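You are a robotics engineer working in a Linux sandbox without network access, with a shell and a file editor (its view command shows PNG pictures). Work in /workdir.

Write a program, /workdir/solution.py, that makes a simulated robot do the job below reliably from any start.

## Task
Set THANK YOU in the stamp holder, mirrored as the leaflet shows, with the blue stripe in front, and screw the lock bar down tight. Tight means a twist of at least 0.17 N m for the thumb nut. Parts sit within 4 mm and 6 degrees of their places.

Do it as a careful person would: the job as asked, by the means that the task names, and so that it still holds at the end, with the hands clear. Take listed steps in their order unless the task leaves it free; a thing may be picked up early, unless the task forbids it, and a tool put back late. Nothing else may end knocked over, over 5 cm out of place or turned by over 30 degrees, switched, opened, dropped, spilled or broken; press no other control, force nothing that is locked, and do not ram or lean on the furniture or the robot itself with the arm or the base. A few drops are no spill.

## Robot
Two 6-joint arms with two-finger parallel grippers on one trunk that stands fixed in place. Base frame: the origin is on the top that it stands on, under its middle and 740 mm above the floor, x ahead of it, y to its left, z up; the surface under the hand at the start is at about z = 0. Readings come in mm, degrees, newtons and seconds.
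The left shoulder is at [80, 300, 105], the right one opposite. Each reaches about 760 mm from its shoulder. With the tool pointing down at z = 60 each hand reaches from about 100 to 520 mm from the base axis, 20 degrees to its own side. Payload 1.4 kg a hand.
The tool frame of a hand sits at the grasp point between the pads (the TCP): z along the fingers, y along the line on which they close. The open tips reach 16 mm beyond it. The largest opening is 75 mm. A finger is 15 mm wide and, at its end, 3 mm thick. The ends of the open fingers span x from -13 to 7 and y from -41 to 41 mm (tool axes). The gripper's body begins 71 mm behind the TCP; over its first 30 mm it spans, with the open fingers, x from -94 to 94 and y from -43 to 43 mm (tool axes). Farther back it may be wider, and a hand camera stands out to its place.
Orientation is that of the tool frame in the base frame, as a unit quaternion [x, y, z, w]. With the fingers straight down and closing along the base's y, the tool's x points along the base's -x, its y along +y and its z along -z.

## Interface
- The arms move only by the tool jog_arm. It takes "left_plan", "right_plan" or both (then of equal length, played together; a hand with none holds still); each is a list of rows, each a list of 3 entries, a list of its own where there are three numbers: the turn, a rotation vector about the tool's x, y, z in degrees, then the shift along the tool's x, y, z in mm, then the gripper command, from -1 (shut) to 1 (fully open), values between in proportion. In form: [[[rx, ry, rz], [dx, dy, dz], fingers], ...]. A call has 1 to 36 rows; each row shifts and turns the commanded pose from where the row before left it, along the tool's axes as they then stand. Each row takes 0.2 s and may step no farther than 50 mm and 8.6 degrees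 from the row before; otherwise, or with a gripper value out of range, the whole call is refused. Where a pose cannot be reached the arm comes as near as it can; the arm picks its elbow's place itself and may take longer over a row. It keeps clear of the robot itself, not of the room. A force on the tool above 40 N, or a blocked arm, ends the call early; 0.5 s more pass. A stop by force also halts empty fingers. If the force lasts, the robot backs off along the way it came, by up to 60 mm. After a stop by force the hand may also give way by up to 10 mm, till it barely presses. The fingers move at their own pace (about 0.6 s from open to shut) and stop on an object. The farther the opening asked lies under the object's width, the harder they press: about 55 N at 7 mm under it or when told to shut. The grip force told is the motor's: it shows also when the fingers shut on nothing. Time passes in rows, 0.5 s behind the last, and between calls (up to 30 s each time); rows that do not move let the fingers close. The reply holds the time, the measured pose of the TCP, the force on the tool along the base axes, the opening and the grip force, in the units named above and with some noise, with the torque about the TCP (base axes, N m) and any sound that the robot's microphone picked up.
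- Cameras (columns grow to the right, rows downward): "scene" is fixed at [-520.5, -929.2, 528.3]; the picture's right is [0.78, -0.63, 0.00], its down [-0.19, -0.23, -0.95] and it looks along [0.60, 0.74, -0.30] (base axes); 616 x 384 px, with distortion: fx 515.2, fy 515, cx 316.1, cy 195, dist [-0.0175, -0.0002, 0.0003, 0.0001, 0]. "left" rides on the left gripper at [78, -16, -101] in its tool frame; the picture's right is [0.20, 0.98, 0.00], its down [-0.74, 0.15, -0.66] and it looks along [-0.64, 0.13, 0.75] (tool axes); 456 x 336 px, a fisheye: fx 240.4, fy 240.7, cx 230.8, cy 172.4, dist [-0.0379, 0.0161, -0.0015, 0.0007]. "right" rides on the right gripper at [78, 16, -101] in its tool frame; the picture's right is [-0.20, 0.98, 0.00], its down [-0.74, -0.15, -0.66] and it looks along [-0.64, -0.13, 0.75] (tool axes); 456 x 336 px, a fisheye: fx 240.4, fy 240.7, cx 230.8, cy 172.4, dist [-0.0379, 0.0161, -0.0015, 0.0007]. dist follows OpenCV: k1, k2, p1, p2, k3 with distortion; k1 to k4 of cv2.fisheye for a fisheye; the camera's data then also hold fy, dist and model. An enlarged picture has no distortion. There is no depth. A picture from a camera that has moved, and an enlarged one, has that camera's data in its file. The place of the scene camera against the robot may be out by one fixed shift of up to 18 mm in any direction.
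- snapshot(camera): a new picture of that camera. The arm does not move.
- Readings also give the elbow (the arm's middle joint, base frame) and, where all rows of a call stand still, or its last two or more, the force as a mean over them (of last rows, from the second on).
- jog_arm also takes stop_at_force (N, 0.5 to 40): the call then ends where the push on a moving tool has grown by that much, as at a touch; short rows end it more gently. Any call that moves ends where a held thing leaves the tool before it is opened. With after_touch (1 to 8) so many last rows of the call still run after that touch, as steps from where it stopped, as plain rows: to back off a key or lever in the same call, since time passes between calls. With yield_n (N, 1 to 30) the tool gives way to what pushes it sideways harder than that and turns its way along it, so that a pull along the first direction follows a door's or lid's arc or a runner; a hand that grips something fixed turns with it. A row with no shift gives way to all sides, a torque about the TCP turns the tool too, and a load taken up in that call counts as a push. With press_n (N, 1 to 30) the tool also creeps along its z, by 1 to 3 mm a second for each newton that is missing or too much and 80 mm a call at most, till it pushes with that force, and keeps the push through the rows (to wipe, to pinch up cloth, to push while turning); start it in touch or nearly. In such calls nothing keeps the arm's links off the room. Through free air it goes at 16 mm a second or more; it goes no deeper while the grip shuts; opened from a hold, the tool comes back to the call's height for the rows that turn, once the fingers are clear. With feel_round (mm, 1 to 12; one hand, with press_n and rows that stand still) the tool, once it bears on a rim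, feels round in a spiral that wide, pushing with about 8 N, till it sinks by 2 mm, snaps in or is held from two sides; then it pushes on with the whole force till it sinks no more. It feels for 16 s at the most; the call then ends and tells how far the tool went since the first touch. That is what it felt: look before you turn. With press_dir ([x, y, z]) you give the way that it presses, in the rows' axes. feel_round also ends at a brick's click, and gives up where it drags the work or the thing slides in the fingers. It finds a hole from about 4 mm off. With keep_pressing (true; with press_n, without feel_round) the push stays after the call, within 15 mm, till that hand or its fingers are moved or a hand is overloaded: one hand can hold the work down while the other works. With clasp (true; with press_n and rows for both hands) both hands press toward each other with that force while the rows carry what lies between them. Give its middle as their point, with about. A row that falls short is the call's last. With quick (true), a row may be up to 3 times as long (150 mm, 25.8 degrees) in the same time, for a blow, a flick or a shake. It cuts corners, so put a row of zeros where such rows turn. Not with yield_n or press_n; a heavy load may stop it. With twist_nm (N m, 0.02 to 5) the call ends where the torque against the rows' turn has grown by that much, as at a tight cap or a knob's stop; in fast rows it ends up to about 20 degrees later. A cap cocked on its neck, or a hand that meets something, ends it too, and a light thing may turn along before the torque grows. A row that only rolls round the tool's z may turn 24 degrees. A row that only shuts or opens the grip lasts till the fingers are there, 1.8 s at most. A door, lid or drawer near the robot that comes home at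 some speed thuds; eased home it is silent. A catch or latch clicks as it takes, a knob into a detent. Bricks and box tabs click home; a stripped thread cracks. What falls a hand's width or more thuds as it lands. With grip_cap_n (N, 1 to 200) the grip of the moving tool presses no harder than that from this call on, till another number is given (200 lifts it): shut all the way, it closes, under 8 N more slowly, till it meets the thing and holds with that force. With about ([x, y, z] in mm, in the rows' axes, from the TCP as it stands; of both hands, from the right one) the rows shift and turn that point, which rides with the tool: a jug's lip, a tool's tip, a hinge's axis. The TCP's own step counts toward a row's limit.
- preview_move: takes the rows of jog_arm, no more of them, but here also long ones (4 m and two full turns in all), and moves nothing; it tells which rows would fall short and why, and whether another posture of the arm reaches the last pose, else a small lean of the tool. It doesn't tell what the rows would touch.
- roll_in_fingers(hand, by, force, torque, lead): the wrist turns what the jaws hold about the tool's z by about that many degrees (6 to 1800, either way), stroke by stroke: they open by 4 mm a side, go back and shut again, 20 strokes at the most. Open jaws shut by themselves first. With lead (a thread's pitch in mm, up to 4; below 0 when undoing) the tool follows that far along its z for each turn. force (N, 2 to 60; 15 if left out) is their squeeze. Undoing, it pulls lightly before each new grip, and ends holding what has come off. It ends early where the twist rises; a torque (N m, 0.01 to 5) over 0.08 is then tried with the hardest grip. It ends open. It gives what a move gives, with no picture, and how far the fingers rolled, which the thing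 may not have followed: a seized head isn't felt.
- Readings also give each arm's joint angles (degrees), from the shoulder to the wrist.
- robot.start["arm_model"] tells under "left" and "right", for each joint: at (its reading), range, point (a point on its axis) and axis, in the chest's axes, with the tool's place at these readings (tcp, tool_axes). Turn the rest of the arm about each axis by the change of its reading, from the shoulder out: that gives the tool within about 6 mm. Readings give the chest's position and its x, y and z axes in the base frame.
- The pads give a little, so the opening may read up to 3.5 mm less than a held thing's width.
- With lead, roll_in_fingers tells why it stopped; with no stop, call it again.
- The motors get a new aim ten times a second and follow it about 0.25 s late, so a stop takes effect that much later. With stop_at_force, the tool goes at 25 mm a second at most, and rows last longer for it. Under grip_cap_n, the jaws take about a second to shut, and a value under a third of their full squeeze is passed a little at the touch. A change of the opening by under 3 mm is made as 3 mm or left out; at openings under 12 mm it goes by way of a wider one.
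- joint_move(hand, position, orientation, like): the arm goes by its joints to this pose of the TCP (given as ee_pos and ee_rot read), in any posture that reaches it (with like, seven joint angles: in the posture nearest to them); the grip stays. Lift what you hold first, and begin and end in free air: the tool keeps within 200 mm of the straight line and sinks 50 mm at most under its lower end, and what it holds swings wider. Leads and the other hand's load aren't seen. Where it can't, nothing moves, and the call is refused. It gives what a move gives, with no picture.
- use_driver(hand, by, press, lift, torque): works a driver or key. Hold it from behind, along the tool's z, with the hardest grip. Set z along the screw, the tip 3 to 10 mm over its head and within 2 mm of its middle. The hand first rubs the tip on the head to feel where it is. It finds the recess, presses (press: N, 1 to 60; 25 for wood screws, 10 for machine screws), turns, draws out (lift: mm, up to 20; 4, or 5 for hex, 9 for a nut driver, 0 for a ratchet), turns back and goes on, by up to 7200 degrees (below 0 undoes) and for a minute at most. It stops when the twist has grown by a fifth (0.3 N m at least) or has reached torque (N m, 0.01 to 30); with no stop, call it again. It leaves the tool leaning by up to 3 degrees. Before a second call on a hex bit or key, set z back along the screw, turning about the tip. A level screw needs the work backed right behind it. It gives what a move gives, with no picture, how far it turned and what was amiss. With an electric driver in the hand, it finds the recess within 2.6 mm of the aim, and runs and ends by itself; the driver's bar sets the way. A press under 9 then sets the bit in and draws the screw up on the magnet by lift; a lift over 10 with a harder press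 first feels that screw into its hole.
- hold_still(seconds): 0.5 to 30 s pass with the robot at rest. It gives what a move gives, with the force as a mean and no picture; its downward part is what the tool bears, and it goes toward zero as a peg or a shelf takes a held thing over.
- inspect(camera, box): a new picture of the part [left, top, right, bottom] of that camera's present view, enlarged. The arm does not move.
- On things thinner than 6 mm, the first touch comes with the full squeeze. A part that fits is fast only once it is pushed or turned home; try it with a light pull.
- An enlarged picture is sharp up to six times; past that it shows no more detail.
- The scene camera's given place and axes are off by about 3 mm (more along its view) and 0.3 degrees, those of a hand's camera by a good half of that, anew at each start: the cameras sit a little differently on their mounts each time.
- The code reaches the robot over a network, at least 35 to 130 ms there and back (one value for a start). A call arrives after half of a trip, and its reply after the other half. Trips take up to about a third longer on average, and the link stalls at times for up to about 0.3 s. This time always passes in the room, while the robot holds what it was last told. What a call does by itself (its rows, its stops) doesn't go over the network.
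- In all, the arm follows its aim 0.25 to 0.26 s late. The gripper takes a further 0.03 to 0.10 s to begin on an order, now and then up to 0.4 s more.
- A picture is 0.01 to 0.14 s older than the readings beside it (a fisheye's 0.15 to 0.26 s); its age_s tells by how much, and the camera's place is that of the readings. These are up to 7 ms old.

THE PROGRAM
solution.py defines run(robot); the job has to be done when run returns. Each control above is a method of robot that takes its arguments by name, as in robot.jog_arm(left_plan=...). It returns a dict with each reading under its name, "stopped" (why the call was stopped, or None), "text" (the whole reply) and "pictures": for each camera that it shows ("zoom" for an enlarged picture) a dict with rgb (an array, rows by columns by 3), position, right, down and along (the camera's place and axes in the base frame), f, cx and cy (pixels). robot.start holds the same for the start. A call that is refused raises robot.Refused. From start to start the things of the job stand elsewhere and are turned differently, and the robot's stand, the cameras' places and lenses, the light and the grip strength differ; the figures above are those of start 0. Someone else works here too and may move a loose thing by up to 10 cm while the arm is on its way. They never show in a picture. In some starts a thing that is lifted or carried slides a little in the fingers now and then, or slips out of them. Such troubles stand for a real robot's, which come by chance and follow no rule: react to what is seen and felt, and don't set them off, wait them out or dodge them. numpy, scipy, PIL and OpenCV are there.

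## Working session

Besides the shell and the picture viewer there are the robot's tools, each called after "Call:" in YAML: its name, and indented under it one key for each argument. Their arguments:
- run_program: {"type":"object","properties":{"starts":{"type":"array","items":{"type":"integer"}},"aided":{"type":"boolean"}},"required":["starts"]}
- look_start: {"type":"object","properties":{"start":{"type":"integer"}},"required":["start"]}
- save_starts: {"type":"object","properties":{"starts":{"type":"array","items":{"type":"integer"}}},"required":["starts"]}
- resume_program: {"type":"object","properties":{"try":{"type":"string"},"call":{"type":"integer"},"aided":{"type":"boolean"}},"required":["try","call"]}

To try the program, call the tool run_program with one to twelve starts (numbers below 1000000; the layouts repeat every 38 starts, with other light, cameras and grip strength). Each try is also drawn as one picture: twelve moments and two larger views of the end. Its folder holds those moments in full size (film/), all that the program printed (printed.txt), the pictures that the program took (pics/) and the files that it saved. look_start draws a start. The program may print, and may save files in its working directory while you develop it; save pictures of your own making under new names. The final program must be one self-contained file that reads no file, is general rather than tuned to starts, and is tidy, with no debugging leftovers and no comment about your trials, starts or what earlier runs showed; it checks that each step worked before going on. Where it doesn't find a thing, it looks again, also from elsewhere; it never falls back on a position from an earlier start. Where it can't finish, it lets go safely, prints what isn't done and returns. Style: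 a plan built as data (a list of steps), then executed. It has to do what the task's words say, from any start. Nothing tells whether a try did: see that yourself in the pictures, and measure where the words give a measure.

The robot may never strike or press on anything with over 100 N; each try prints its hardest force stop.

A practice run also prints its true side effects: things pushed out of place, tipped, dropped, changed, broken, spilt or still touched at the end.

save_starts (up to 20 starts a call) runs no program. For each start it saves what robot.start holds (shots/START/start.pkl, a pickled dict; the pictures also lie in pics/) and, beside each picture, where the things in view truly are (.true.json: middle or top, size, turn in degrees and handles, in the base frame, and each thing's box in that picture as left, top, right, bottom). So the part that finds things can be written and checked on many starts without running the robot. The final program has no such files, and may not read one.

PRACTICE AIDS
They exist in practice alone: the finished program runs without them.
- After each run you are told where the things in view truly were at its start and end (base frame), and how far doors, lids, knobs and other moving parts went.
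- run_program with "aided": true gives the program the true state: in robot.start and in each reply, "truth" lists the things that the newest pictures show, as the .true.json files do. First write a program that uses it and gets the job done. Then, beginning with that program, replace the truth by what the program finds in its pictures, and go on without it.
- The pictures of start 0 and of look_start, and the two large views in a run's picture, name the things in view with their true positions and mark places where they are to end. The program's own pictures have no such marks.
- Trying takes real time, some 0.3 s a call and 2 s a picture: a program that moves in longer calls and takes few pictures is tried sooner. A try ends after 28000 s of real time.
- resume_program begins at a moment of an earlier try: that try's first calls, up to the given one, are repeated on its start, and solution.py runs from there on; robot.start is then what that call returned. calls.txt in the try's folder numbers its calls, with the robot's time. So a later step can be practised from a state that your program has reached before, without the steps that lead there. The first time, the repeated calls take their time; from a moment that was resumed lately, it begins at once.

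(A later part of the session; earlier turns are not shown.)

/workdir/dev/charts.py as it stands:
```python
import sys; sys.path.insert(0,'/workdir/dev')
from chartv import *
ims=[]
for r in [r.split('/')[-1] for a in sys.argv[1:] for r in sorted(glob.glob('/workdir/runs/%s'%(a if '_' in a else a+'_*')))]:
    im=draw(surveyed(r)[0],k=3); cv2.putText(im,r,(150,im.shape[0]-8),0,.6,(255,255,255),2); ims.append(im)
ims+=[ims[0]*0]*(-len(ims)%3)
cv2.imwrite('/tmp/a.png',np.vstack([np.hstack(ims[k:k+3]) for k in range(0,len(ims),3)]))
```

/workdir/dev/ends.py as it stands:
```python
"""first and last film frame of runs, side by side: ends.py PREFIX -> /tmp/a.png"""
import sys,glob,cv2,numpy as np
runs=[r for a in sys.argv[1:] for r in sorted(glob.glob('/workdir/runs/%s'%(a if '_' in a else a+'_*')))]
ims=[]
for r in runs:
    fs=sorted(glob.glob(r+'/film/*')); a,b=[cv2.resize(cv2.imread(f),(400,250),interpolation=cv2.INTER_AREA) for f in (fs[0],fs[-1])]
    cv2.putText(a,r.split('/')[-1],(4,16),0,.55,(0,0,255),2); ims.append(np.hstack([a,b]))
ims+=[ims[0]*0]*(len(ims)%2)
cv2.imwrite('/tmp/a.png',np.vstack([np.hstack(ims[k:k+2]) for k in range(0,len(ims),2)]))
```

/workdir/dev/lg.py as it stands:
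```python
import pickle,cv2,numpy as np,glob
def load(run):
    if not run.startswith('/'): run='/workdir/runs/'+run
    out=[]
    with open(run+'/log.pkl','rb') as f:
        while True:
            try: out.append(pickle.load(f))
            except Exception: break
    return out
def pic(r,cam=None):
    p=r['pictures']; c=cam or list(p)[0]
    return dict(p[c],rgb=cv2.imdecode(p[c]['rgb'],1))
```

Call:
run_program:
  starts: [14,40,41,42,45,48,51,55,57,20,59,60]
  aided: true

```text
start 14: the program ran to its end; ended at 1770 s after 919 calls; force stops 0; side effects: none; picture: runs/040_start14/film.png
truly, at the start (base frame, mm): stamp holder middle [236.0, 10.0, 21.0], turned -90.0 degrees; letter t block middle [267.0, -121.0, 17.0], turned -160.0 degrees; letter h block middle [126.0, 139.0, 17.0], turned -150.0 degrees; letter a block middle [290.0, -169.0, 17.0], turned 106.0 degrees; letter n block middle [278.0, 248.0, 17.0], turned 66.0 degrees; letter k block middle [235.0, 308.0, 17.0], turned -176.0 degrees; heart block middle [381.0, 227.0, 17.0], turned -96.0 degrees; letter y block middle [389.0, -161.0, 17.0], turned -135.0 degrees; letter o block middle [83.0, -77.0, 17.0], turned -123.0 degrees; letter u block middle [179.0, 163.0, 17.0], turned 0.0 degrees; heart block middle [172.0, -168.0, 17.0], turned -123.0 degrees; lock bar middle [355.0, -20.0, 6.0], turned -81.0 degrees; thumb nut middle [381.0, 108.0, 7.0], turned 144.0 degrees; thumb nut middle [206.0, -115.0, 7.0], turned 63.0 degrees; lantern post middle [335.0, -383.0, 80.0], turned 90.0 degrees; lantern post middle [335.0, -431.0, 80.0], turned 90.0 degrees
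truly, at the end (base frame, mm): stamp holder middle [236.0, 10.0, 21.0], turned -90.0 degrees; letter t block middle [261.0, -30.0, 29.0], turned -89.0 degrees; letter h block middle [261.0, -10.0, 29.0], turned 90.0 degrees; letter a block middle [261.0, 10.0, 29.0], turned -90.0 degrees; letter n block middle [261.0, 30.0, 29.0], turned -90.0 degrees; letter k block middle [261.0, 50.0, 29.0], turned -90.0 degrees; heart block middle [217.0, 50.0, 29.0], turned -89.0 degrees; letter y block middle [218.0, -11.0, 29.0], turned -90.0 degrees; letter o block middle [218.0, 9.0, 29.0], turned -89.0 degrees; letter u block middle [217.0, 30.0, 29.0], turned -89.0 degrees; heart block middle [218.0, -31.0, 29.0], turned -90.0 degrees; lock bar middle [239.0, 10.0, 24.0], turned -89.0 degrees; thumb nut middle [238.0, 80.0, 36.0], turned 119.0 degrees; thumb nut middle [240.0, -60.0, 36.0], turned -45.0 degrees; pink mailer back wall middle [103.0, 690.0, 2.0], turned to -0.0 degrees (shut 90.0, open 0.0); pink mailer lid middle [191.0, 690.0, 2.0], turned to -0.0 degrees (shut 90.0, open 0.0)
truly, parts that move: pink mailer back wall turns from 90 (shut) to 0 (open) degrees: -0 at the start, -0 to -0 on the way, -0 at the end; pink mailer lid turns from 90 (shut) to 0 (open) degrees: -0 at the start, -0 to -0 on the way, -0 at the end; pink mailer right lid wing turns from 90 (shut) to 0 (open) degrees: 0 at the start, 0 to 0 on the way, 0 at the end
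THANK YOU is set and the lock bar is tight.

start 40: the program ran to its end; ended at 2066 s after 984 calls; force stops 0; side effects: none; picture: runs/040_start40/film.png
truly, at the start (base frame, mm): stamp holder middle [331.0, 49.0, 21.0], turned -81.0 degrees; letter t block middle [348.0, -326.0, 17.0], turned 63.0 degrees; letter h block middle [395.0, 299.0, 17.0], turned 131.0 degrees; letter a block middle [392.0, -115.0, 17.0], turned -168.0 degrees; letter n block middle [233.0, -80.0, 17.0], turned -108.0 degrees; letter k block middle [424.0, 151.0, 17.0], turned 38.0 degrees; heart block middle [168.0, 145.0, 17.0], turned -86.0 degrees; letter y block middle [455.0, -190.0, 17.0], turned 177.0 degrees; letter o block middle [149.0, -134.0, 17.0], turned 48.0 degrees; letter u block middle [197.0, -13.0, 17.0], turned -86.0 degrees; heart block middle [200.0, 311.0, 17.0], turned 57.0 degrees; lock bar middle [464.0, -40.0, 6.0], turned 87.0 degrees; thumb nut middle [481.0, 75.0, 7.0], turned 62.0 degrees; thumb nut middle [282.0, -99.0, 7.0], turned 132.0 degrees; lantern post middle [435.0, -383.0, 80.0], turned 90.0 degrees; letter v block middle [325.0, 265.0, 17.0], turned -89.0 degrees
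truly, at the end (base frame, mm): stamp holder middle [330.0, 49.0, 21.0], turned -81.0 degrees; letter t block middle [361.0, 13.0, 29.0], turned -81.0 degrees; letter h block middle [358.0, 33.0, 29.0], turned 99.0 degrees; letter a block middle [355.0, 52.0, 29.0], turned -81.0 degrees; letter n block middle [352.0, 72.0, 29.0], turned -81.0 degrees; letter k block middle [348.0, 92.0, 29.0], turned -81.0 degrees; heart block middle [319.0, 6.0, 29.0], turned -81.0 degrees; letter y block middle [315.0, 26.0, 29.0], turned -81.0 degrees; letter o block middle [313.0, 45.0, 29.0], turned 99.0 degrees; letter u block middle [309.0, 66.0, 29.0], turned -81.0 degrees; heart block middle [306.0, 86.0, 29.0], turned -81.0 degrees; lock bar middle [333.0, 50.0, 24.0], turned 100.0 degrees; thumb nut middle [322.0, 119.0, 36.0], turned 54.0 degrees; thumb nut middle [345.0, -19.0, 36.0], turned -53.0 degrees; pink mailer middle [112.0, 690.0, 2.0], turned -90.0 degrees; pink mailer back wall middle [203.0, 690.0, 2.0], turned to -0.0 degrees (shut 90.0, open 0.0)
truly, parts that move: pink mailer back wall turns from 90 (shut) to 0 (open) degrees: -0 at the start, -0 to -0 on the way, -0 at the end; pink mailer right back ear turns from 90 (shut) to 0 (open) degrees: 0 at the start, 0 to 0 on the way, 0 at the end; pink mailer right outer wall turns from 90 (shut) to 0 (open) degrees: -0 at the start, -0 to -0 on the way, -0 at the end; pink mailer right lid wing turns from 90 (shut) to 0 (open) degrees: 0 at the start, 0 to 0 on the way, 0 at the end; pink mailer right inner wall turns from 90 (shut) to 0 (open) degrees: 0 at the start, 0 to 0 on the way, 0 at the end
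THANK YOU is set and the lock bar is tight.

start 41: the program ran to its end; ended at 1766 s after 948 calls; force stops 0; side effects: lantern post0 tipped; lantern post0 was pushed out of place; picture: runs/040_start41/film.png
truly, at the start (base frame, mm): stamp holder middle [309.0, 106.0, 21.0], turned -90.0 degrees; letter t block middle [427.0, 7.0, 17.0], turned -112.0 degrees; letter h block middle [453.0, 381.0, 17.0], turned 100.0 degrees; letter a block middle [527.0, -131.0, 17.0], turned -157.0 degrees; letter n block middle [254.0, 299.0, 17.0], turned -129.0 degrees; letter k block middle [414.0, 147.0, 17.0], turned -45.0 degrees; heart block middle [216.0, 124.0, 17.0], turned 103.0 degrees; letter y block middle [157.0, 56.0, 17.0], turned 150.0 degrees; letter o block middle [234.0, 245.0, 17.0], turned -7.0 degrees; letter u block middle [371.0, -75.0, 17.0], turned -94.0 degrees; heart block middle [286.0, -25.0, 17.0], turned 6.0 degrees; lock bar middle [478.0, 193.0, 6.0], turned 102.0 degrees; thumb nut middle [169.0, 178.0, 7.0], turned 13.0 degrees; thumb nut middle [171.0, -100.0, 7.0], turned -147.0 degrees; lantern post middle [434.0, -286.0, 80.0], turned 90.0 degrees; lantern post middle [434.0, -341.0, 80.0], turned 90.0 degrees
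truly, at the end (base frame, mm): stamp holder middle [309.0, 105.0, 21.0], turned -90.0 degrees; letter t block middle [334.0, 65.0, 29.0], turned -90.0 degrees; letter h block middle [334.0, 85.0, 29.0], turned -90.0 degrees; letter a block middle [334.0, 105.0, 29.0], turned -90.0 degrees; letter n block middle [334.0, 125.0, 29.0], turned 90.0 degrees; letter k block middle [334.0, 145.0, 29.0], turned -90.0 degrees; heart block middle [291.0, 146.0, 29.0], turned -90.0 degrees; letter y block middle [290.0, 85.0, 29.0], turned -90.0 degrees; letter o block middle [290.0, 105.0, 29.0], turned -90.0 degrees; letter u block middle [291.0, 126.0, 29.0], turned -90.0 degrees; heart block middle [290.0, 65.0, 29.0], turned -90.0 degrees; lock bar middle [312.0, 105.0, 24.0], turned 90.0 degrees; thumb nut middle [312.0, 35.0, 36.0], turned -94.0 degrees; thumb nut middle [312.0, 175.0, 36.0], turned 109.0 degrees; lantern post middle [149.0, -622.0, 9.0], turned -133.0 degrees; pink mailer right outer wall middle [112.0, 665.0, 2.0], turned to -0.0 degrees (shut 90.0, open 0.0)
truly, parts that move: pink mailer right outer wall turns from 90 (shut) to 0 (open) degrees: -0 at the start, -0 to -0 on the way, -0 at the end; pink mailer right inner wall turns from 90 (shut) to 0 (open) degrees: 0 at the start, 0 to 0 on the way, 0 at the end; pink mailer right wall top turns from 90 (shut) to 0 (open) degrees: 0 at the start, 0 to 0 on the way, 0 at the end
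THANK YOU is set and the lock bar is tight.

start 42: the program ran to its end; ended at 1772 s after 911 calls; force stops 0; side effects: none; picture: runs/040_start42/film.png
truly, at the start (base frame, mm): stamp holder middle [294.0, 5.0, 21.0], turned -93.0 degrees; letter t block middle [151.0, 45.0, 17.0], turned 79.0 degrees; letter h block middle [269.0, 207.0, 17.0], turned 90.0 degrees; letter a block middle [277.0, -135.0, 17.0], turned -134.0 degrees; letter n block middle [352.0, 257.0, 17.0], turned -15.0 degrees; letter k block middle [104.0, -62.0, 17.0], turned -28.0 degrees; heart block middle [248.0, 129.0, 17.0], turned 78.0 degrees; letter y block middle [309.0, -190.0, 17.0], turned 132.0 degrees; letter o block middle [378.0, -225.0, 17.0], turned -36.0 degrees; letter u block middle [154.0, 85.0, 17.0], turned -177.0 degrees; heart block middle [138.0, 174.0, 17.0], turned 25.0 degrees; lock bar middle [404.0, 51.0, 6.0], turned 69.0 degrees; thumb nut middle [203.0, 81.0, 7.0], turned 142.0 degrees; thumb nut middle [159.0, -80.0, 7.0], turned -24.0 degrees; lantern post middle [385.0, -383.0, 80.0], turned 90.0 degrees; lantern post middle [385.0, -431.0, 80.0], turned 90.0 degrees
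truly, at the end (base frame, mm): stamp holder middle [293.0, 5.0, 21.0], turned -93.0 degrees; letter t block middle [316.0, -37.0, 29.0], turned -93.0 degrees; letter h block middle [317.0, -17.0, 29.0], turned 87.0 degrees; letter a block middle [318.0, 3.0, 29.0], turned -93.0 degrees; letter n block middle [320.0, 23.0, 29.0], turned -94.0 degrees; letter k block middle [321.0, 43.0, 29.0], turned -93.0 degrees; heart block middle [278.0, 47.0, 29.0], turned -93.0 degrees; letter y block middle [274.0, -15.0, 29.0], turned -93.0 degrees; letter o block middle [275.0, 6.0, 29.0], turned 87.0 degrees; letter u block middle [277.0, 26.0, 29.0], turned -93.0 degrees; heart block middle [273.0, -35.0, 29.0], turned -93.0 degrees; lock bar middle [297.0, 5.0, 24.0], turned 87.0 degrees; thumb nut middle [293.0, -65.0, 36.0], turned 56.0 degrees; thumb nut middle [301.0, 75.0, 36.0], turned 154.0 degrees; pink mailer back wall middle [153.0, 690.0, 2.0], turned to -0.0 degrees (shut 90.0, open 0.0); pink mailer middle [62.0, 690.0, 2.0], turned -90.0 degrees
truly, parts that move: pink mailer back wall turns from 90 (shut) to 0 (open) degrees: -0 at the start, -0 to -0 on the way, -0 at the end; pink mailer right lid wing turns from 90 (shut) to 0 (open) degrees: 0 at the start, 0 to 0 on the way, 0 at the end
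THANK YOU is set and the lock bar is tight.

start 45: the program ran to its end; ended at 2015 s after 1038 calls; force stops 0; side effects: none; picture: runs/040_start45/film.png
truly, at the start (base frame, mm): stamp holder middle [339.0, -2.0, 21.0], turned -97.0 degrees; letter t block middle [425.0, -150.0, 17.0], turned -177.0 degrees; letter h block middle [452.0, 131.0, 17.0], turned -114.0 degrees; letter a block middle [196.0, 226.0, 17.0], turned 159.0 degrees; letter n block middle [313.0, 160.0, 17.0], turned -15.0 degrees; letter k block middle [242.0, -11.0, 17.0], turned 14.0 degrees; heart block middle [262.0, 149.0, 17.0], turned 102.0 degrees; letter o block middle [405.0, -262.0, 17.0], turned -166.0 degrees; letter u block middle [234.0, 305.0, 17.0], turned 163.0 degrees; heart block middle [286.0, -162.0, 17.0], turned 39.0 degrees; lock bar middle [446.0, -34.0, 6.0], turned 100.0 degrees; thumb nut middle [238.0, 48.0, 7.0], turned 99.0 degrees; lantern post middle [435.0, -383.0, 80.0], turned 90.0 degrees; letter v block middle [325.0, 265.0, 17.0], turned -89.0 degrees; letter e block middle [325.0, -245.0, 17.0], turned -87.0 degrees; lantern post middle [435.0, -431.0, 80.0], turned 90.0 degrees
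truly, at the end (base frame, mm): stamp holder middle [338.0, -2.0, 21.0], turned -97.0 degrees; letter t block middle [358.0, -46.0, 29.0], turned -97.0 degrees; letter h block middle [360.0, -26.0, 29.0], turned -97.0 degrees; letter a block middle [363.0, -6.0, 29.0], turned -97.0 degrees; letter n block middle [365.0, 14.0, 29.0], turned -97.0 degrees; letter k block middle [368.0, 34.0, 29.0], turned -97.0 degrees; heart block middle [315.0, -40.0, 29.0], turned -97.0 degrees; letter y block middle [317.0, -21.0, 29.0], turned -97.0 degrees; letter o block middle [320.0, -1.0, 29.0], turned -97.0 degrees; letter u block middle [322.0, 19.0, 29.0], turned -97.0 degrees; heart block middle [324.0, 39.0, 29.0], turned -97.0 degrees; lock bar middle [341.0, -3.0, 24.0], turned 83.0 degrees; thumb nut middle [350.0, 67.0, 36.0], turned -10.0 degrees; panel rack middle [285.0, -465.0, 10.0], turned -90.0 degrees; doily panel middle [285.0, -411.0, 59.0], turned 0.0 degrees; lantern post middle [435.0, -431.0, 80.0], turned 90.0 degrees
truly, parts that move: pink mailer back wall turns from 90 (shut) to 0 (open) degrees: -0 at the start, -0 to -0 on the way, -0 at the end; pink mailer right back ear turns from 90 (shut) to 0 (open) degrees: 0 at the start, 0 to 0 on the way, 0 at the end; pink mailer lid turns from 90 (shut) to 0 (open) degrees: -0 at the start, -0 to -0 on the way, -0 at the end; pink mailer right lid wing turns from 90 (shut) to 0 (open) degrees: 0 at the start, 0 to 0 on the way, 0 at the end; pink mailer right outer wall turns from 90 (shut) to 0 (open) degrees: -0 at the start, -0 to -0 on the way, -0 at the end; pink mailer tuck flap turns from 90 (shut) to 0 (open) degrees: -0 at the start, -0 to -0 on the way, -0 at the end
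THANK YOU is set and the lock bar is tight.

start 48: the program ran to its end; ended at 1764 s after 934 calls; force stops 0; side effects: none; picture: runs/040_start48/film.png
truly, at the start (base frame, mm): stamp holder middle [333.0, -20.0, 21.0], turned -87.0 degrees; letter t block middle [448.0, 111.0, 17.0], turned 113.0 degrees; letter h block middle [162.0, 263.0, 17.0], turned 116.0 degrees; letter a block middle [225.0, -65.0, 17.0], turned 49.0 degrees; letter n block middle [139.0, -67.0, 17.0], turned -86.0 degrees; letter k block middle [288.0, 135.0, 17.0], turned -82.0 degrees; heart block middle [458.0, 189.0, 17.0], turned -2.0 degrees; letter y block middle [164.0, -186.0, 17.0], turned 58.0 degrees; letter o block middle [325.0, -211.0, 17.0], turned 177.0 degrees; letter u block middle [174.0, 27.0, 17.0], turned 129.0 degrees; heart block middle [109.0, 134.0, 17.0], turned 160.0 degrees; lock bar middle [454.0, -73.0, 6.0], turned -96.0 degrees; thumb nut middle [380.0, -164.0, 7.0], turned 62.0 degrees; thumb nut middle [275.0, -246.0, 7.0], turned 57.0 degrees; letter e block middle [325.0, -295.0, 17.0], turned -87.0 degrees; letter v block middle [325.0, 215.0, 17.0], turned -89.0 degrees
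truly, at the end (base frame, mm): stamp holder middle [332.0, -20.0, 21.0], turned -87.0 degrees; letter t block middle [360.0, -59.0, 29.0], turned -87.0 degrees; letter h block middle [359.0, -39.0, 29.0], turned 93.0 degrees; letter a block middle [358.0, -20.0, 29.0], turned -87.0 degrees; letter n block middle [357.0, 0.0, 29.0], turned -87.0 degrees; letter k block middle [356.0, 20.0, 29.0], turned -87.0 degrees; heart block middle [316.0, -62.0, 29.0], turned -87.0 degrees; letter y block middle [315.0, -42.0, 29.0], turned -87.0 degrees; letter o block middle [314.0, -22.0, 29.0], turned -87.0 degrees; letter u block middle [313.0, -2.0, 29.0], turned -87.0 degrees; heart block middle [312.0, 18.0, 29.0], turned -87.0 degrees; lock bar middle [336.0, -20.0, 24.0], turned -87.0 degrees; thumb nut middle [339.0, -90.0, 36.0], turned -16.0 degrees; thumb nut middle [332.0, 50.0, 36.0], turned -19.0 degrees; pink mailer middle [112.0, 640.0, 2.0], turned -90.0 degrees; pink mailer left outer wall middle [112.0, 765.0, 2.0], turned to -0.0 degrees (shut 90.0, open 0.0)
truly, parts that move: pink mailer back wall turns from 90 (shut) to 0 (open) degrees: -0 at the start, -0 to -0 on the way, -0 at the end; pink mailer right back ear turns from 90 (shut) to 0 (open) degrees: 0 at the start, 0 to 0 on the way, 0 at the end; pink mailer right lid wing turns from 90 (shut) to 0 (open) degrees: 0 at the start, 0 to 0 on the way, 0 at the end; pink mailer left outer wall turns from 90 (shut) to 0 (open) degrees: -0 at the start, -0 to -0 on the way, -0 at the end; pink mailer right inner wall turns from 90 (shut) to 0 (open) degrees: 0 at the start, 0 to 0 on the way, 0 at the end
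THANK YOU is set and the lock bar is tight.

start 51: the program ran to its end; ended at 1803 s after 950 calls; force stops 0; side effects: none; picture: runs/040_start51/film.png
truly, at the start (base frame, mm): stamp holder middle [352.0, 47.0, 21.0], turned -84.0 degrees; letter t block middle [246.0, 72.0, 17.0], turned 104.0 degrees; letter h block middle [222.0, 126.0, 17.0], turned -11.0 degrees; letter a block middle [212.0, 202.0, 17.0], turned 29.0 degrees; letter n block middle [235.0, 7.0, 17.0], turned -117.0 degrees; letter k block middle [244.0, 314.0, 17.0], turned -115.0 degrees; heart block middle [488.0, 110.0, 17.0], turned 119.0 degrees; letter y block middle [510.0, -198.0, 17.0], turned 76.0 degrees; letter o block middle [71.0, -129.0, 17.0], turned -137.0 degrees; heart block middle [267.0, 256.0, 17.0], turned -52.0 degrees; lock bar middle [455.0, -38.0, 6.0], turned -84.0 degrees; thumb nut middle [176.0, -142.0, 7.0], turned -125.0 degrees; thumb nut middle [475.0, 229.0, 7.0], turned -4.0 degrees; letter e block middle [325.0, -195.0, 17.0], turned -87.0 degrees; letter v block middle [325.0, 315.0, 17.0], turned -89.0 degrees; lantern post middle [435.0, -333.0, 80.0], turned 90.0 degrees
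truly, at the end (base frame, mm): stamp holder middle [352.0, 47.0, 21.0], turned -84.0 degrees; letter t block middle [381.0, 9.0, 29.0], turned -84.0 degrees; letter h block middle [379.0, 29.0, 29.0], turned -84.0 degrees; letter a block middle [377.0, 49.0, 29.0], turned -84.0 degrees; letter n block middle [375.0, 69.0, 29.0], turned -84.0 degrees; letter k block middle [373.0, 90.0, 29.0], turned -84.0 degrees; heart block middle [330.0, 84.0, 29.0], turned -84.0 degrees; letter y block middle [336.0, 24.0, 29.0], turned -84.0 degrees; letter o block middle [334.0, 45.0, 29.0], turned -84.0 degrees; letter u block middle [332.0, 64.0, 29.0], turned -84.0 degrees; heart block middle [338.0, 5.0, 29.0], turned -84.0 degrees; lock bar middle [355.0, 48.0, 24.0], turned -84.0 degrees; thumb nut middle [362.0, -22.0, 36.0], turned 162.0 degrees; thumb nut middle [348.0, 117.0, 36.0], turned 161.0 degrees; pink mailer right outer wall middle [112.0, 615.0, 2.0], turned to -0.0 degrees (shut 90.0, open 0.0); pink mailer right wall top middle [112.0, 580.0, 2.0], turned to 0.0 degrees (shut 90.0, open 0.0)
truly, parts that move: pink mailer right outer wall turns from 90 (shut) to 0 (open) degrees: -0 at the start, -0 to -0 on the way, -0 at the end; pink mailer right wall top turns from 90 (shut) to 0 (open) degrees: 0 at the start, 0 to 0 on the way, 0 at the end; pink mailer right back ear turns from 90 (shut) to 0 (open) degrees: 0 at the start, 0 to 0 on the way, 0 at the end; pink mailer right inner wall turns from 90 (shut) to 0 (open) degrees: 0 at the start, 0 to 0 on the way, 0 at the end; pink mailer right lid wing turns from 90 (shut) to 0 (open) degrees: 0 at the start, 0 to 0 on the way, 0 at the end
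THANK YOU is set and the lock bar is tight.

start 55: the program ran to its end; ended at 1734 s after 855 calls; force stops 0; side effects: none; picture: runs/040_start55/film.png
truly, at the start (base frame, mm): stamp holder middle [341.0, 32.0, 21.0], turned -92.0 degrees; letter t block middle [462.0, 137.0, 17.0], turned -118.0 degrees; letter h block middle [321.0, 210.0, 17.0], turned -43.0 degrees; letter a block middle [484.0, -121.0, 17.0], turned -135.0 degrees; letter n block middle [290.0, 305.0, 17.0], turned -171.0 degrees; letter k block middle [265.0, 207.0, 17.0], turned 47.0 degrees; heart block middle [57.0, 159.0, 17.0], turned 124.0 degrees; letter y block middle [244.0, -21.0, 17.0], turned 156.0 degrees; letter o block middle [149.0, -107.0, 17.0], turned 39.0 degrees; letter u block middle [268.0, -129.0, 17.0], turned -163.0 degrees; heart block middle [463.0, 241.0, 17.0], turned -132.0 degrees; lock bar middle [466.0, -16.0, 6.0], turned -125.0 degrees; thumb nut middle [142.0, 2.0, 7.0], turned 59.0 degrees; thumb nut middle [410.0, -280.0, 7.0], turned 51.0 degrees; lantern post middle [435.0, -383.0, 80.0], turned 90.0 degrees; letter v block middle [325.0, 265.0, 17.0], turned -89.0 degrees
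truly, at the end (base frame, mm): stamp holder middle [341.0, 32.0, 21.0], turned -92.0 degrees; letter t block middle [365.0, -9.0, 29.0], turned -92.0 degrees; letter h block middle [366.0, 11.0, 29.0], turned -92.0 degrees; letter a block middle [366.0, 31.0, 29.0], turned -92.0 degrees; letter n block middle [367.0, 51.0, 29.0], turned 88.0 degrees; letter k block middle [367.0, 71.0, 29.0], turned -92.0 degrees; heart block middle [324.0, 72.0, 29.0], turned -92.0 degrees; letter y block middle [323.0, 12.0, 29.0], turned -92.0 degrees; letter o block middle [323.0, 32.0, 29.0], turned 88.0 degrees; letter u block middle [323.0, 52.0, 29.0], turned -92.0 degrees; heart block middle [322.0, -8.0, 29.0], turned -92.0 degrees; lock bar middle [345.0, 32.0, 24.0], turned -92.0 degrees; thumb nut middle [343.0, -38.0, 36.0], turned -130.0 degrees; thumb nut middle [346.0, 102.0, 36.0], turned 95.0 degrees; pink mailer middle [112.0, 690.0, 2.0], turned -90.0 degrees; pink mailer back wall middle [203.0, 690.0, 2.0], turned to -0.0 degrees (shut 90.0, open 0.0)
truly, parts that move: pink mailer back wall turns from 90 (shut) to 0 (open) degrees: -0 at the start, -0 to -0 on the way, -0 at the end; pink mailer right back ear turns from 90 (shut) to 0 (open) degrees: 0 at the start, 0 to 0 on the way, 0 at the end; pink mailer right outer wall turns from 90 (shut) to 0 (open) degrees: -0 at the start, -0 to -0 on the way, -0 at the end; pink mailer right lid wing turns from 90 (shut) to 0 (open) degrees: 0 at the start, 0 to 0 on the way, 0 at the end; pink mailer right inner wall turns from 90 (shut) to 0 (open) degrees: 0 at the start, 0 to 0 on the way, 0 at the end
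THANK YOU is set and the lock bar is tight.

start 57: the program ran to its end; ended at 2234 s after 1101 calls; force stops 0; side effects: none; picture: runs/040_start57/film.png
truly, at the start (base frame, mm): stamp holder middle [227.0, 4.0, 21.0], turned -90.0 degrees; letter t block middle [47.0, 92.0, 17.0], turned -95.0 degrees; letter h block middle [323.0, 213.0, 17.0], turned -177.0 degrees; letter a block middle [88.0, -34.0, 17.0], turned 56.0 degrees; letter n block middle [233.0, 192.0, 17.0], turned 160.0 degrees; letter k block middle [377.0, 143.0, 17.0], turned -172.0 degrees; heart block middle [142.0, 128.0, 17.0], turned 26.0 degrees; letter y block middle [228.0, -137.0, 17.0], turned -36.0 degrees; letter o block middle [364.0, -210.0, 17.0], turned -178.0 degrees; letter u block middle [125.0, 32.0, 17.0], turned -19.0 degrees; heart block middle [87.0, -113.0, 17.0], turned 108.0 degrees; lock bar middle [360.0, -26.0, 6.0], turned -52.0 degrees; thumb nut middle [115.0, -171.0, 7.0], turned 116.0 degrees; thumb nut middle [296.0, -152.0, 7.0], turned -90.0 degrees; lantern post middle [335.0, -383.0, 80.0], turned 90.0 degrees; lantern post middle [335.0, -431.0, 80.0], turned 90.0 degrees
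truly, at the end (base frame, mm): stamp holder middle [225.0, 4.0, 21.0], turned -90.0 degrees; letter t block middle [250.0, -37.0, 29.0], turned -90.0 degrees; letter h block middle [250.0, -17.0, 29.0], turned 90.0 degrees; letter a block middle [250.0, 3.0, 29.0], turned -90.0 degrees; letter n block middle [250.0, 24.0, 29.0], turned 90.0 degrees; letter k block middle [250.0, 44.0, 29.0], turned -90.0 degrees; heart block middle [207.0, -37.0, 29.0], turned -90.0 degrees; letter y block middle [207.0, -17.0, 29.0], turned -90.0 degrees; letter o block middle [207.0, 3.0, 29.0], turned -90.0 degrees; letter u block middle [207.0, 23.0, 29.0], turned -90.0 degrees; heart block middle [207.0, 44.0, 29.0], turned -91.0 degrees; lock bar middle [228.0, 4.0, 24.0], turned -90.0 degrees; thumb nut middle [228.0, 74.0, 36.0], turned -31.0 degrees; thumb nut middle [228.0, -66.0, 36.0], turned 45.0 degrees; pink mailer back wall middle [103.0, 690.0, 2.0], turned to -0.0 degrees (shut 90.0, open 0.0); pink mailer lid middle [191.0, 690.0, 2.0], turned to -0.0 degrees (shut 90.0, open 0.0)
truly, parts that move: pink mailer lid turns from 90 (shut) to 0 (open) degrees: -0 at the start, -0 to -0 on the way, -0 at the end; pink mailer right lid wing turns from 90 (shut) to 0 (open) degrees: 0 at the start, 0 to 0 on the way, 0 at the end; pink mailer back wall turns from 90 (shut) to 0 (open) degrees: -0 at the start, -0 to -0 on the way, -0 at the end
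THANK YOU is set and the lock bar is tight.

start 20: the program ran to its end; ended at 1594 s after 1133 calls; force stops 0; side effects: none; picture: runs/040_start20/film.png
truly, at the start (base frame, mm): stamp holder middle [363.0, 42.0, 21.0], turned -81.0 degrees; letter t block middle [499.0, 74.0, 17.0], turned -141.0 degrees; letter h block middle [341.0, 180.0, 17.0], turned -109.0 degrees; letter a block middle [318.0, -122.0, 17.0], turned -170.0 degrees; letter n block middle [451.0, -184.0, 17.0], turned 131.0 degrees; letter k block middle [225.0, 231.0, 17.0], turned 7.0 degrees; heart block middle [100.0, 4.0, 17.0], turned 55.0 degrees; letter y block middle [166.0, -26.0, 17.0], turned 94.0 degrees; letter o block middle [187.0, 86.0, 17.0], turned 160.0 degrees; letter u block middle [462.0, 152.0, 17.0], turned 127.0 degrees; heart block middle [490.0, 221.0, 17.0], turned -69.0 degrees; lock bar middle [456.0, 35.0, 6.0], turned -93.0 degrees; thumb nut middle [255.0, 103.0, 7.0], turned -65.0 degrees; thumb nut middle [398.0, -185.0, 7.0], turned 133.0 degrees; lantern post middle [435.0, -383.0, 80.0], turned 90.0 degrees; letter v block middle [325.0, 265.0, 17.0], turned -89.0 degrees
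truly, at the end (base frame, mm): stamp holder middle [364.0, 42.0, 21.0], turned -81.0 degrees; letter t block middle [395.0, 6.0, 29.0], turned -81.0 degrees; letter h block middle [392.0, 26.0, 29.0], turned 99.0 degrees; letter a block middle [389.0, 46.0, 29.0], turned -81.0 degrees; letter n block middle [386.0, 65.0, 29.0], turned -81.0 degrees; letter k block middle [382.0, 86.0, 29.0], turned -81.0 degrees; heart block middle [352.0, -1.0, 29.0], turned -81.0 degrees; letter y block middle [349.0, 19.0, 29.0], turned -81.0 degrees; letter o block middle [345.0, 39.0, 29.0], turned 99.0 degrees; letter u block middle [342.0, 59.0, 29.0], turned -81.0 degrees; heart block middle [339.0, 79.0, 29.0], turned -81.0 degrees; lock bar middle [365.0, 44.0, 48.0], turned -86.0 degrees; thumb nut middle [255.0, 103.0, 7.0], turned -65.0 degrees; thumb nut middle [398.0, -185.0, 7.0], turned 133.0 degrees; pink mailer middle [112.0, 690.0, 2.0], turned -90.0 degrees; pink mailer back wall middle [203.0, 690.0, 2.0], turned to -0.0 degrees (shut 90.0, open 0.0)
truly, parts that move: pink mailer back wall turns from 90 (shut) to 0 (open) degrees: -0 at the start, -0 to -0 on the way, -0 at the end; pink mailer right back ear turns from 90 (shut) to 0 (open) degrees: 0 at the start, 0 to 0 on the way, 0 at the end; pink mailer right outer wall turns from 90 (shut) to 0 (open) degrees: -0 at the start, -0 to -0 on the way, -0 at the end; pink mailer right lid wing turns from 90 (shut) to 0 (open) degrees: 0 at the start, 0 to 0 on the way, 0 at the end; pink mailer right inner wall turns from 90 (shut) to 0 (open) degrees: 0 at the start, 0 to 0 on the way, 0 at the end; pink mailer right wall top turns from 90 (shut) to 0 (open) degrees: 0 at the start, 0 to 0 on the way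, 0 at the end
Not done: put the lock bar on; get the lock bar down onto the rib; put the right nut on; put the lef

start 59: the program ran to its end; ended at 1753 s after 914 calls; force stops 0; side effects: none; picture: runs/040_start59/film.png
truly, at the start (base frame, mm): stamp holder middle [286.0, -40.0, 21.0], turned -90.0 degrees; letter t block middle [431.0, 91.0, 17.0], turned -140.0 degrees; letter h block middle [171.0, -64.0, 17.0], turned -17.0 degrees; letter a block middle [324.0, 99.0, 17.0], turned 23.0 degrees; letter n block middle [360.0, -9.0, 17.0], turned 179.0 degrees; heart block middle [173.0, -137.0, 17.0], turned 44.0 degrees; letter y block middle [102.0, -41.0, 17.0], turned -139.0 degrees; letter o block middle [177.0, 80.0, 17.0], turned 22.0 degrees; heart block middle [178.0, 8.0, 17.0], turned 0.0 degrees; lock bar middle [429.0, -76.0, 6.0], turned -70.0 degrees; thumb nut middle [248.0, 102.0, 7.0], turned 164.0 degrees; thumb nut middle [127.0, -126.0, 7.0], turned -83.0 degrees; lantern post middle [385.0, -433.0, 80.0], turned 90.0 degrees; letter e block middle [275.0, -295.0, 17.0], turned -87.0 degrees; letter v block middle [275.0, 215.0, 17.0], turned -89.0 degrees; lantern post middle [385.0, -481.0, 80.0], turned 90.0 degrees
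truly, at the end (base frame, mm): stamp holder middle [286.0, -40.0, 21.0], turned -90.0 degrees; letter t block middle [311.0, -81.0, 29.0], turned -90.0 degrees; letter h block middle [311.0, -61.0, 29.0], turned -90.0 degrees; letter a block middle [311.0, -41.0, 29.0], turned -90.0 degrees; letter n block middle [311.0, -21.0, 29.0], turned 90.0 degrees; letter k block middle [311.0, -1.0, 29.0], turned -90.0 degrees; heart block middle [268.0, -81.0, 29.0], turned -90.0 degrees; letter y block middle [268.0, -61.0, 29.0], turned -90.0 degrees; letter o block middle [268.0, -40.0, 29.0], turned -90.0 degrees; letter u block middle [268.0, -20.0, 29.0], turned -90.0 degrees; heart block middle [268.0, 0.0, 29.0], turned -90.0 degrees; lock bar middle [289.0, -40.0, 24.0], turned 90.0 degrees; thumb nut middle [290.0, -110.0, 36.0], turned 87.0 degrees; thumb nut middle [289.0, 30.0, 36.0], turned 173.0 degrees; doily panel middle [235.0, -575.0, 59.0], turned 0.0 degrees; pink mailer middle [62.0, 640.0, 2.0], turned -90.0 degrees
truly, parts that move: pink mailer back wall turns from 90 (shut) to 0 (open) degrees: -0 at the start, -0 to -0 on the way, -0 at the end; pink mailer left back ear turns from 90 (shut) to 0 (open) degrees: 0 at the start, 0 to 0 on the way, 0 at the end; pink mailer right lid wing turns from 90 (shut) to 0 (open) degrees: 0 at the start, 0 to 0 on the way, 0 at the end; pink mailer right back ear turns from 90 (shut) to 0 (open) degrees: 0 at the start, 0 to 0 on the way, 0 at the end
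THANK YOU is set and the lock bar is tight.

start 60: the program ran to its end; ended at 2053 s after 1041 calls; force stops 0; side effects: none; picture: runs/040_start60/film.png
truly, at the start (base frame, mm): stamp holder middle [338.0, 8.0, 21.0], turned 102.0 degrees; letter t block middle [183.0, -15.0, 17.0], turned 109.0 degrees; letter h block middle [458.0, 190.0, 17.0], turned 174.0 degrees; letter a block middle [199.0, 52.0, 17.0], turned 36.0 degrees; letter n block middle [268.0, 310.0, 17.0], turned 47.0 degrees; letter k block middle [247.0, 150.0, 17.0], turned 137.0 degrees; heart block middle [444.0, 256.0, 17.0], turned -115.0 degrees; letter y block middle [320.0, -327.0, 17.0], turned 13.0 degrees; letter o block middle [306.0, -137.0, 17.0], turned 101.0 degrees; heart block middle [299.0, 191.0, 17.0], turned 107.0 degrees; lock bar middle [476.0, 63.0, 6.0], turned 92.0 degrees; thumb nut middle [482.0, -250.0, 7.0], turned -113.0 degrees; thumb nut middle [101.0, -83.0, 7.0], turned -126.0 degrees; lantern post middle [435.0, -383.0, 80.0], turned 90.0 degrees; letter v block middle [325.0, 265.0, 17.0], turned -89.0 degrees; letter e block middle [325.0, -245.0, 17.0], turned -87.0 degrees
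truly, at the end (base frame, mm): stamp holder middle [330.0, 6.0, 21.0], turned -97.0 degrees; letter t block middle [350.0, -36.0, 29.0], turned -97.0 degrees; letter h block middle [353.0, -16.0, 29.0], turned 83.0 degrees; letter a block middle [355.0, 4.0, 29.0], turned -97.0 degrees; letter n block middle [357.0, 24.0, 29.0], turned -97.0 degrees; letter k block middle [360.0, 44.0, 29.0], turned -97.0 degrees; heart block middle [317.0, 49.0, 29.0], turned -97.0 degrees; letter y block middle [309.0, -11.0, 29.0], turned -97.0 degrees; letter o block middle [312.0, 9.0, 29.0], turned 83.0 degrees; letter u block middle [314.0, 29.0, 29.0], turned -97.0 degrees; heart block middle [307.0, -31.0, 29.0], turned -97.0 degrees; lock bar middle [333.0, 5.0, 24.0], turned 83.0 degrees; thumb nut middle [325.0, -64.0, 36.0], turned 159.0 degrees; thumb nut middle [341.0, 75.0, 36.0], turned -36.0 degrees; pink mailer middle [112.0, 690.0, 2.0], turned -90.0 degrees; pink mailer back wall middle [203.0, 690.0, 2.0], turned to -0.0 degrees (shut 90.0, open 0.0)
truly, parts that move: pink mailer back wall turns from 90 (shut) to 0 (open) degrees: -0 at the start, -0 to -0 on the way, -0 at the end; pink mailer front wall turns from 90 (shut) to 0 (open) degrees: 0 at the start, 0 to 0 on the way, 0 at the end; pink mailer right outer wall turns from 90 (shut) to 0 (open) degrees: -0 at the start, -0 to -0 on the way, -0 at the end; pink mailer right wall top turns from 90 (shut) to 0 (open) degrees: 0 at the start, 0 to 0 on the way, 0 at the end; pink mailer right inner wall turns from 90 (shut) to 0 (open) degrees: 0 at the start, 0 to 0 on the way, 0 at the end; pink mailer right back ear turns from 90 (shut) to 0 (open) degrees: 0 at the start, 0 to 0 on the way, 0 at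 the end; pink mailer right lid wing turns from 90 (shut) to 0 (open) degrees: 0 at the start, 0 to 0 on the way, 0 at the end
THANK YOU is set and the lock bar is tight.
```

```bash
cd /workdir
cat > dev/brief.sh <<'E'
F='^ *[0-9]+ +[0-9]+ +(holder|load|at|measure|slid|find_holder|twist|part|took|blocks|stroke)'
for d in "$@"; do echo "#### $d"; grep -v -E "$F" $d/out.txt | grep -E "RECOVER|NOT|^[a-z]|#|worked|CRAMP|SEARCH|blocked" | grep -v RECOVER | cut -c1-130 | uniq | head -${N:-14}; done
E
sh dev/brief.sh runs/040_*; python dev/ends.py 040; cp /tmp/a.png /tmp/b.png; python dev/charts.py 040;  python - <<'E'
import cv2; im=cv2.imread('/tmp/a.png'); cv2.imwrite('/tmp/a.png',cv2.resize(im,None,fx=.7,fy=.7,interpolation=cv2.INTER_AREA))
E
```

```text
#### runs/040_start14
 544  892  worked 73.0 TRUE bar[0 0 24 y0 t0]
#### runs/040_start20
 263  408 NOT THERE K
 263  408 SEARCH K [222.8 233.2]
   #562 jog_arm: stopped in row 6 (left hand): the held thing left the tool; the commanded pose is now the measured one
put the lock bar on: stopped in row 6 (left hand): the held thing left the tool; the commanded pose is now the measured one
 564  929 SEARCH bar [362.5  40.6]
put the lock bar on: it is nowhere to be seen
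#### runs/040_start40
put the lock bar on: it is not there any more
 487  826 NOT THERE bar
 487  826 SEARCH bar [465.9 -39.4]
put the right nut on: it does not go on
tighten the right nut: the fingers did not get round the nut
#### runs/040_start41
   #229 jog_arm: stopped in row 8 (right hand): the held thing left the tool; the commanded pose is now the measured one
set A: stopped in row 8 (right hand): the held thing left the tool; the commanded pose is now the measured one
 231  324 SEARCH A [ 520.2 -131.2]
 254  361 SEARCH A [ 460. -225.]
   #402 jog_arm: stopped in row 15 (left hand): the held thing left the tool; the commanded pose is now the measured one
set O: stopped in row 15 (left hand): the held thing left the tool; the commanded pose is now the measured one
 404  629 SEARCH O [281.4 125.7]
 457  717 SEARCH O [385. 200.]
#### runs/040_start42
set H: it is not there any more
 204  273 NOT THERE H
 544  916  worked 73.0 TRUE bar[-0 0 24 y180 t0]
#### runs/040_start45
   #153 jog_arm: stopped in row 7 (right hand): the held thing left the tool; the commanded pose is now the measured one
set T: stopped in row 7 (right hand): the held thing left the tool; the commanded pose is now the measured one
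 158  197 SEARCH T [ 424.9 -151.7]
 208  287 SEARCH T [260. 100.]
#### runs/040_start48
#### runs/040_start51
 407  634 NOT THERE U
 407  634 SEARCH U [ 72.6 162.4]
#### runs/040_start55
#### runs/040_start57
 140  162   blocked 21 31
set T: it is not there any more
 157  194 NOT THERE T
 157  194 SEARCH T [46.1 93.5]
 224  301   blocked 0 2
 224  301   CRAMPED
set K: the fingers did not get round it
put the left nut on: it does not go on
#### runs/040_start59
 269  401   blocked 30 31
 278  417   blocked 0 2
 278  417   CRAMPED
set K: the fingers did not get round it
#### runs/040_start60
set K: the holder is not to be seen
 676 1182  worked 73.0 TRUE bar[1 1 24 y180 t0]
```

View /tmp/b.png

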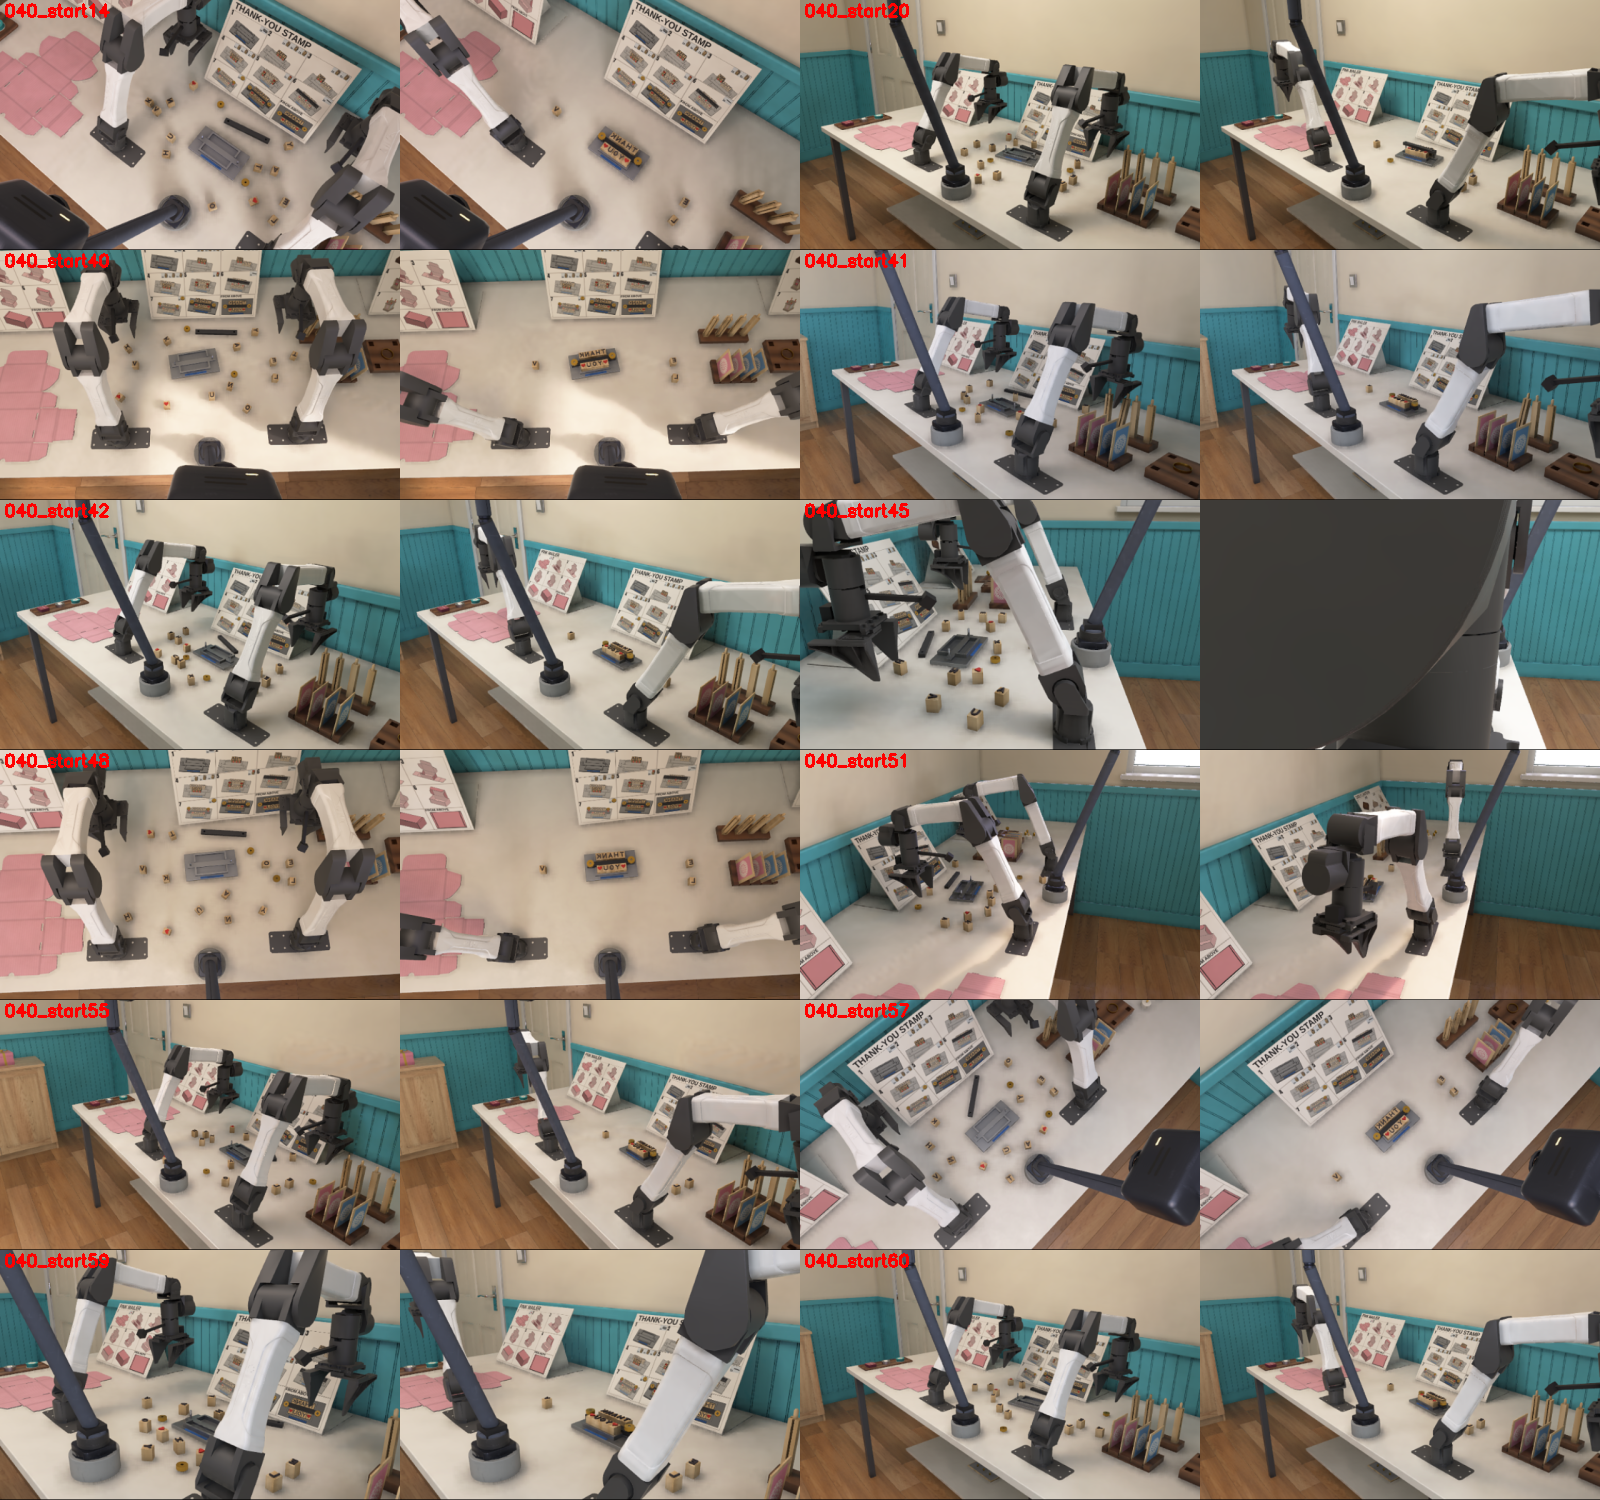

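View /tmp/a.png

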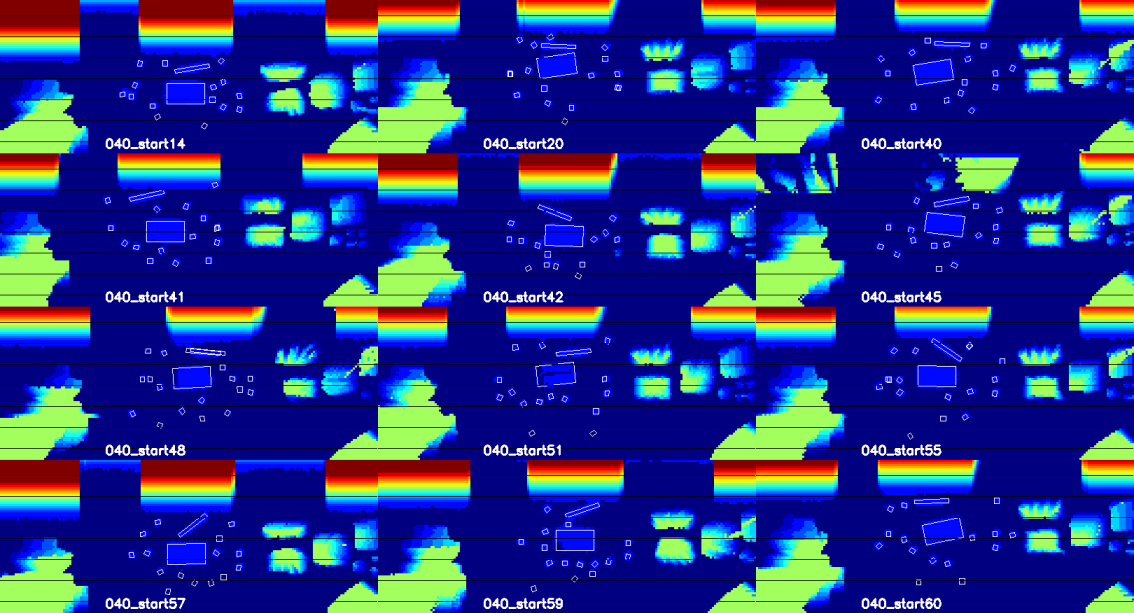

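```bash
cd /workdir && cat dev/slips.py | head -30; python dev/slips.py 2>&1 | tail -40
```

```text
import sys,glob,re,os; sys.path.insert(0,'/workdir/dev')
from lg import *
for run in sys.argv[1:]:
    L=load(run); took=None
    H=[t for l in L[:200] for t in l[2].get('truth') or [] if 'holder' in t['name']]
    for i,l in enumerate(L):
        n,k,r=l[:3]
        if n!='jog_arm': continue
        h='left' if k.get('left_plan') else 'right'
        if k.get('grip_cap_n'): took=(r['clock'],r[h+'_ee_pos'])
        if 'left the tool' in r['text']:
            print(run,i,'dt %.1f'%(r['clock']-took[0]),'from',took[1],'at',r[h+'_ee_pos'],'holder',H[0]['centre'][:2] if H else '', 'w',r[h+'_gripper_width'],re.findall(r'heard.*',r['text']))
```

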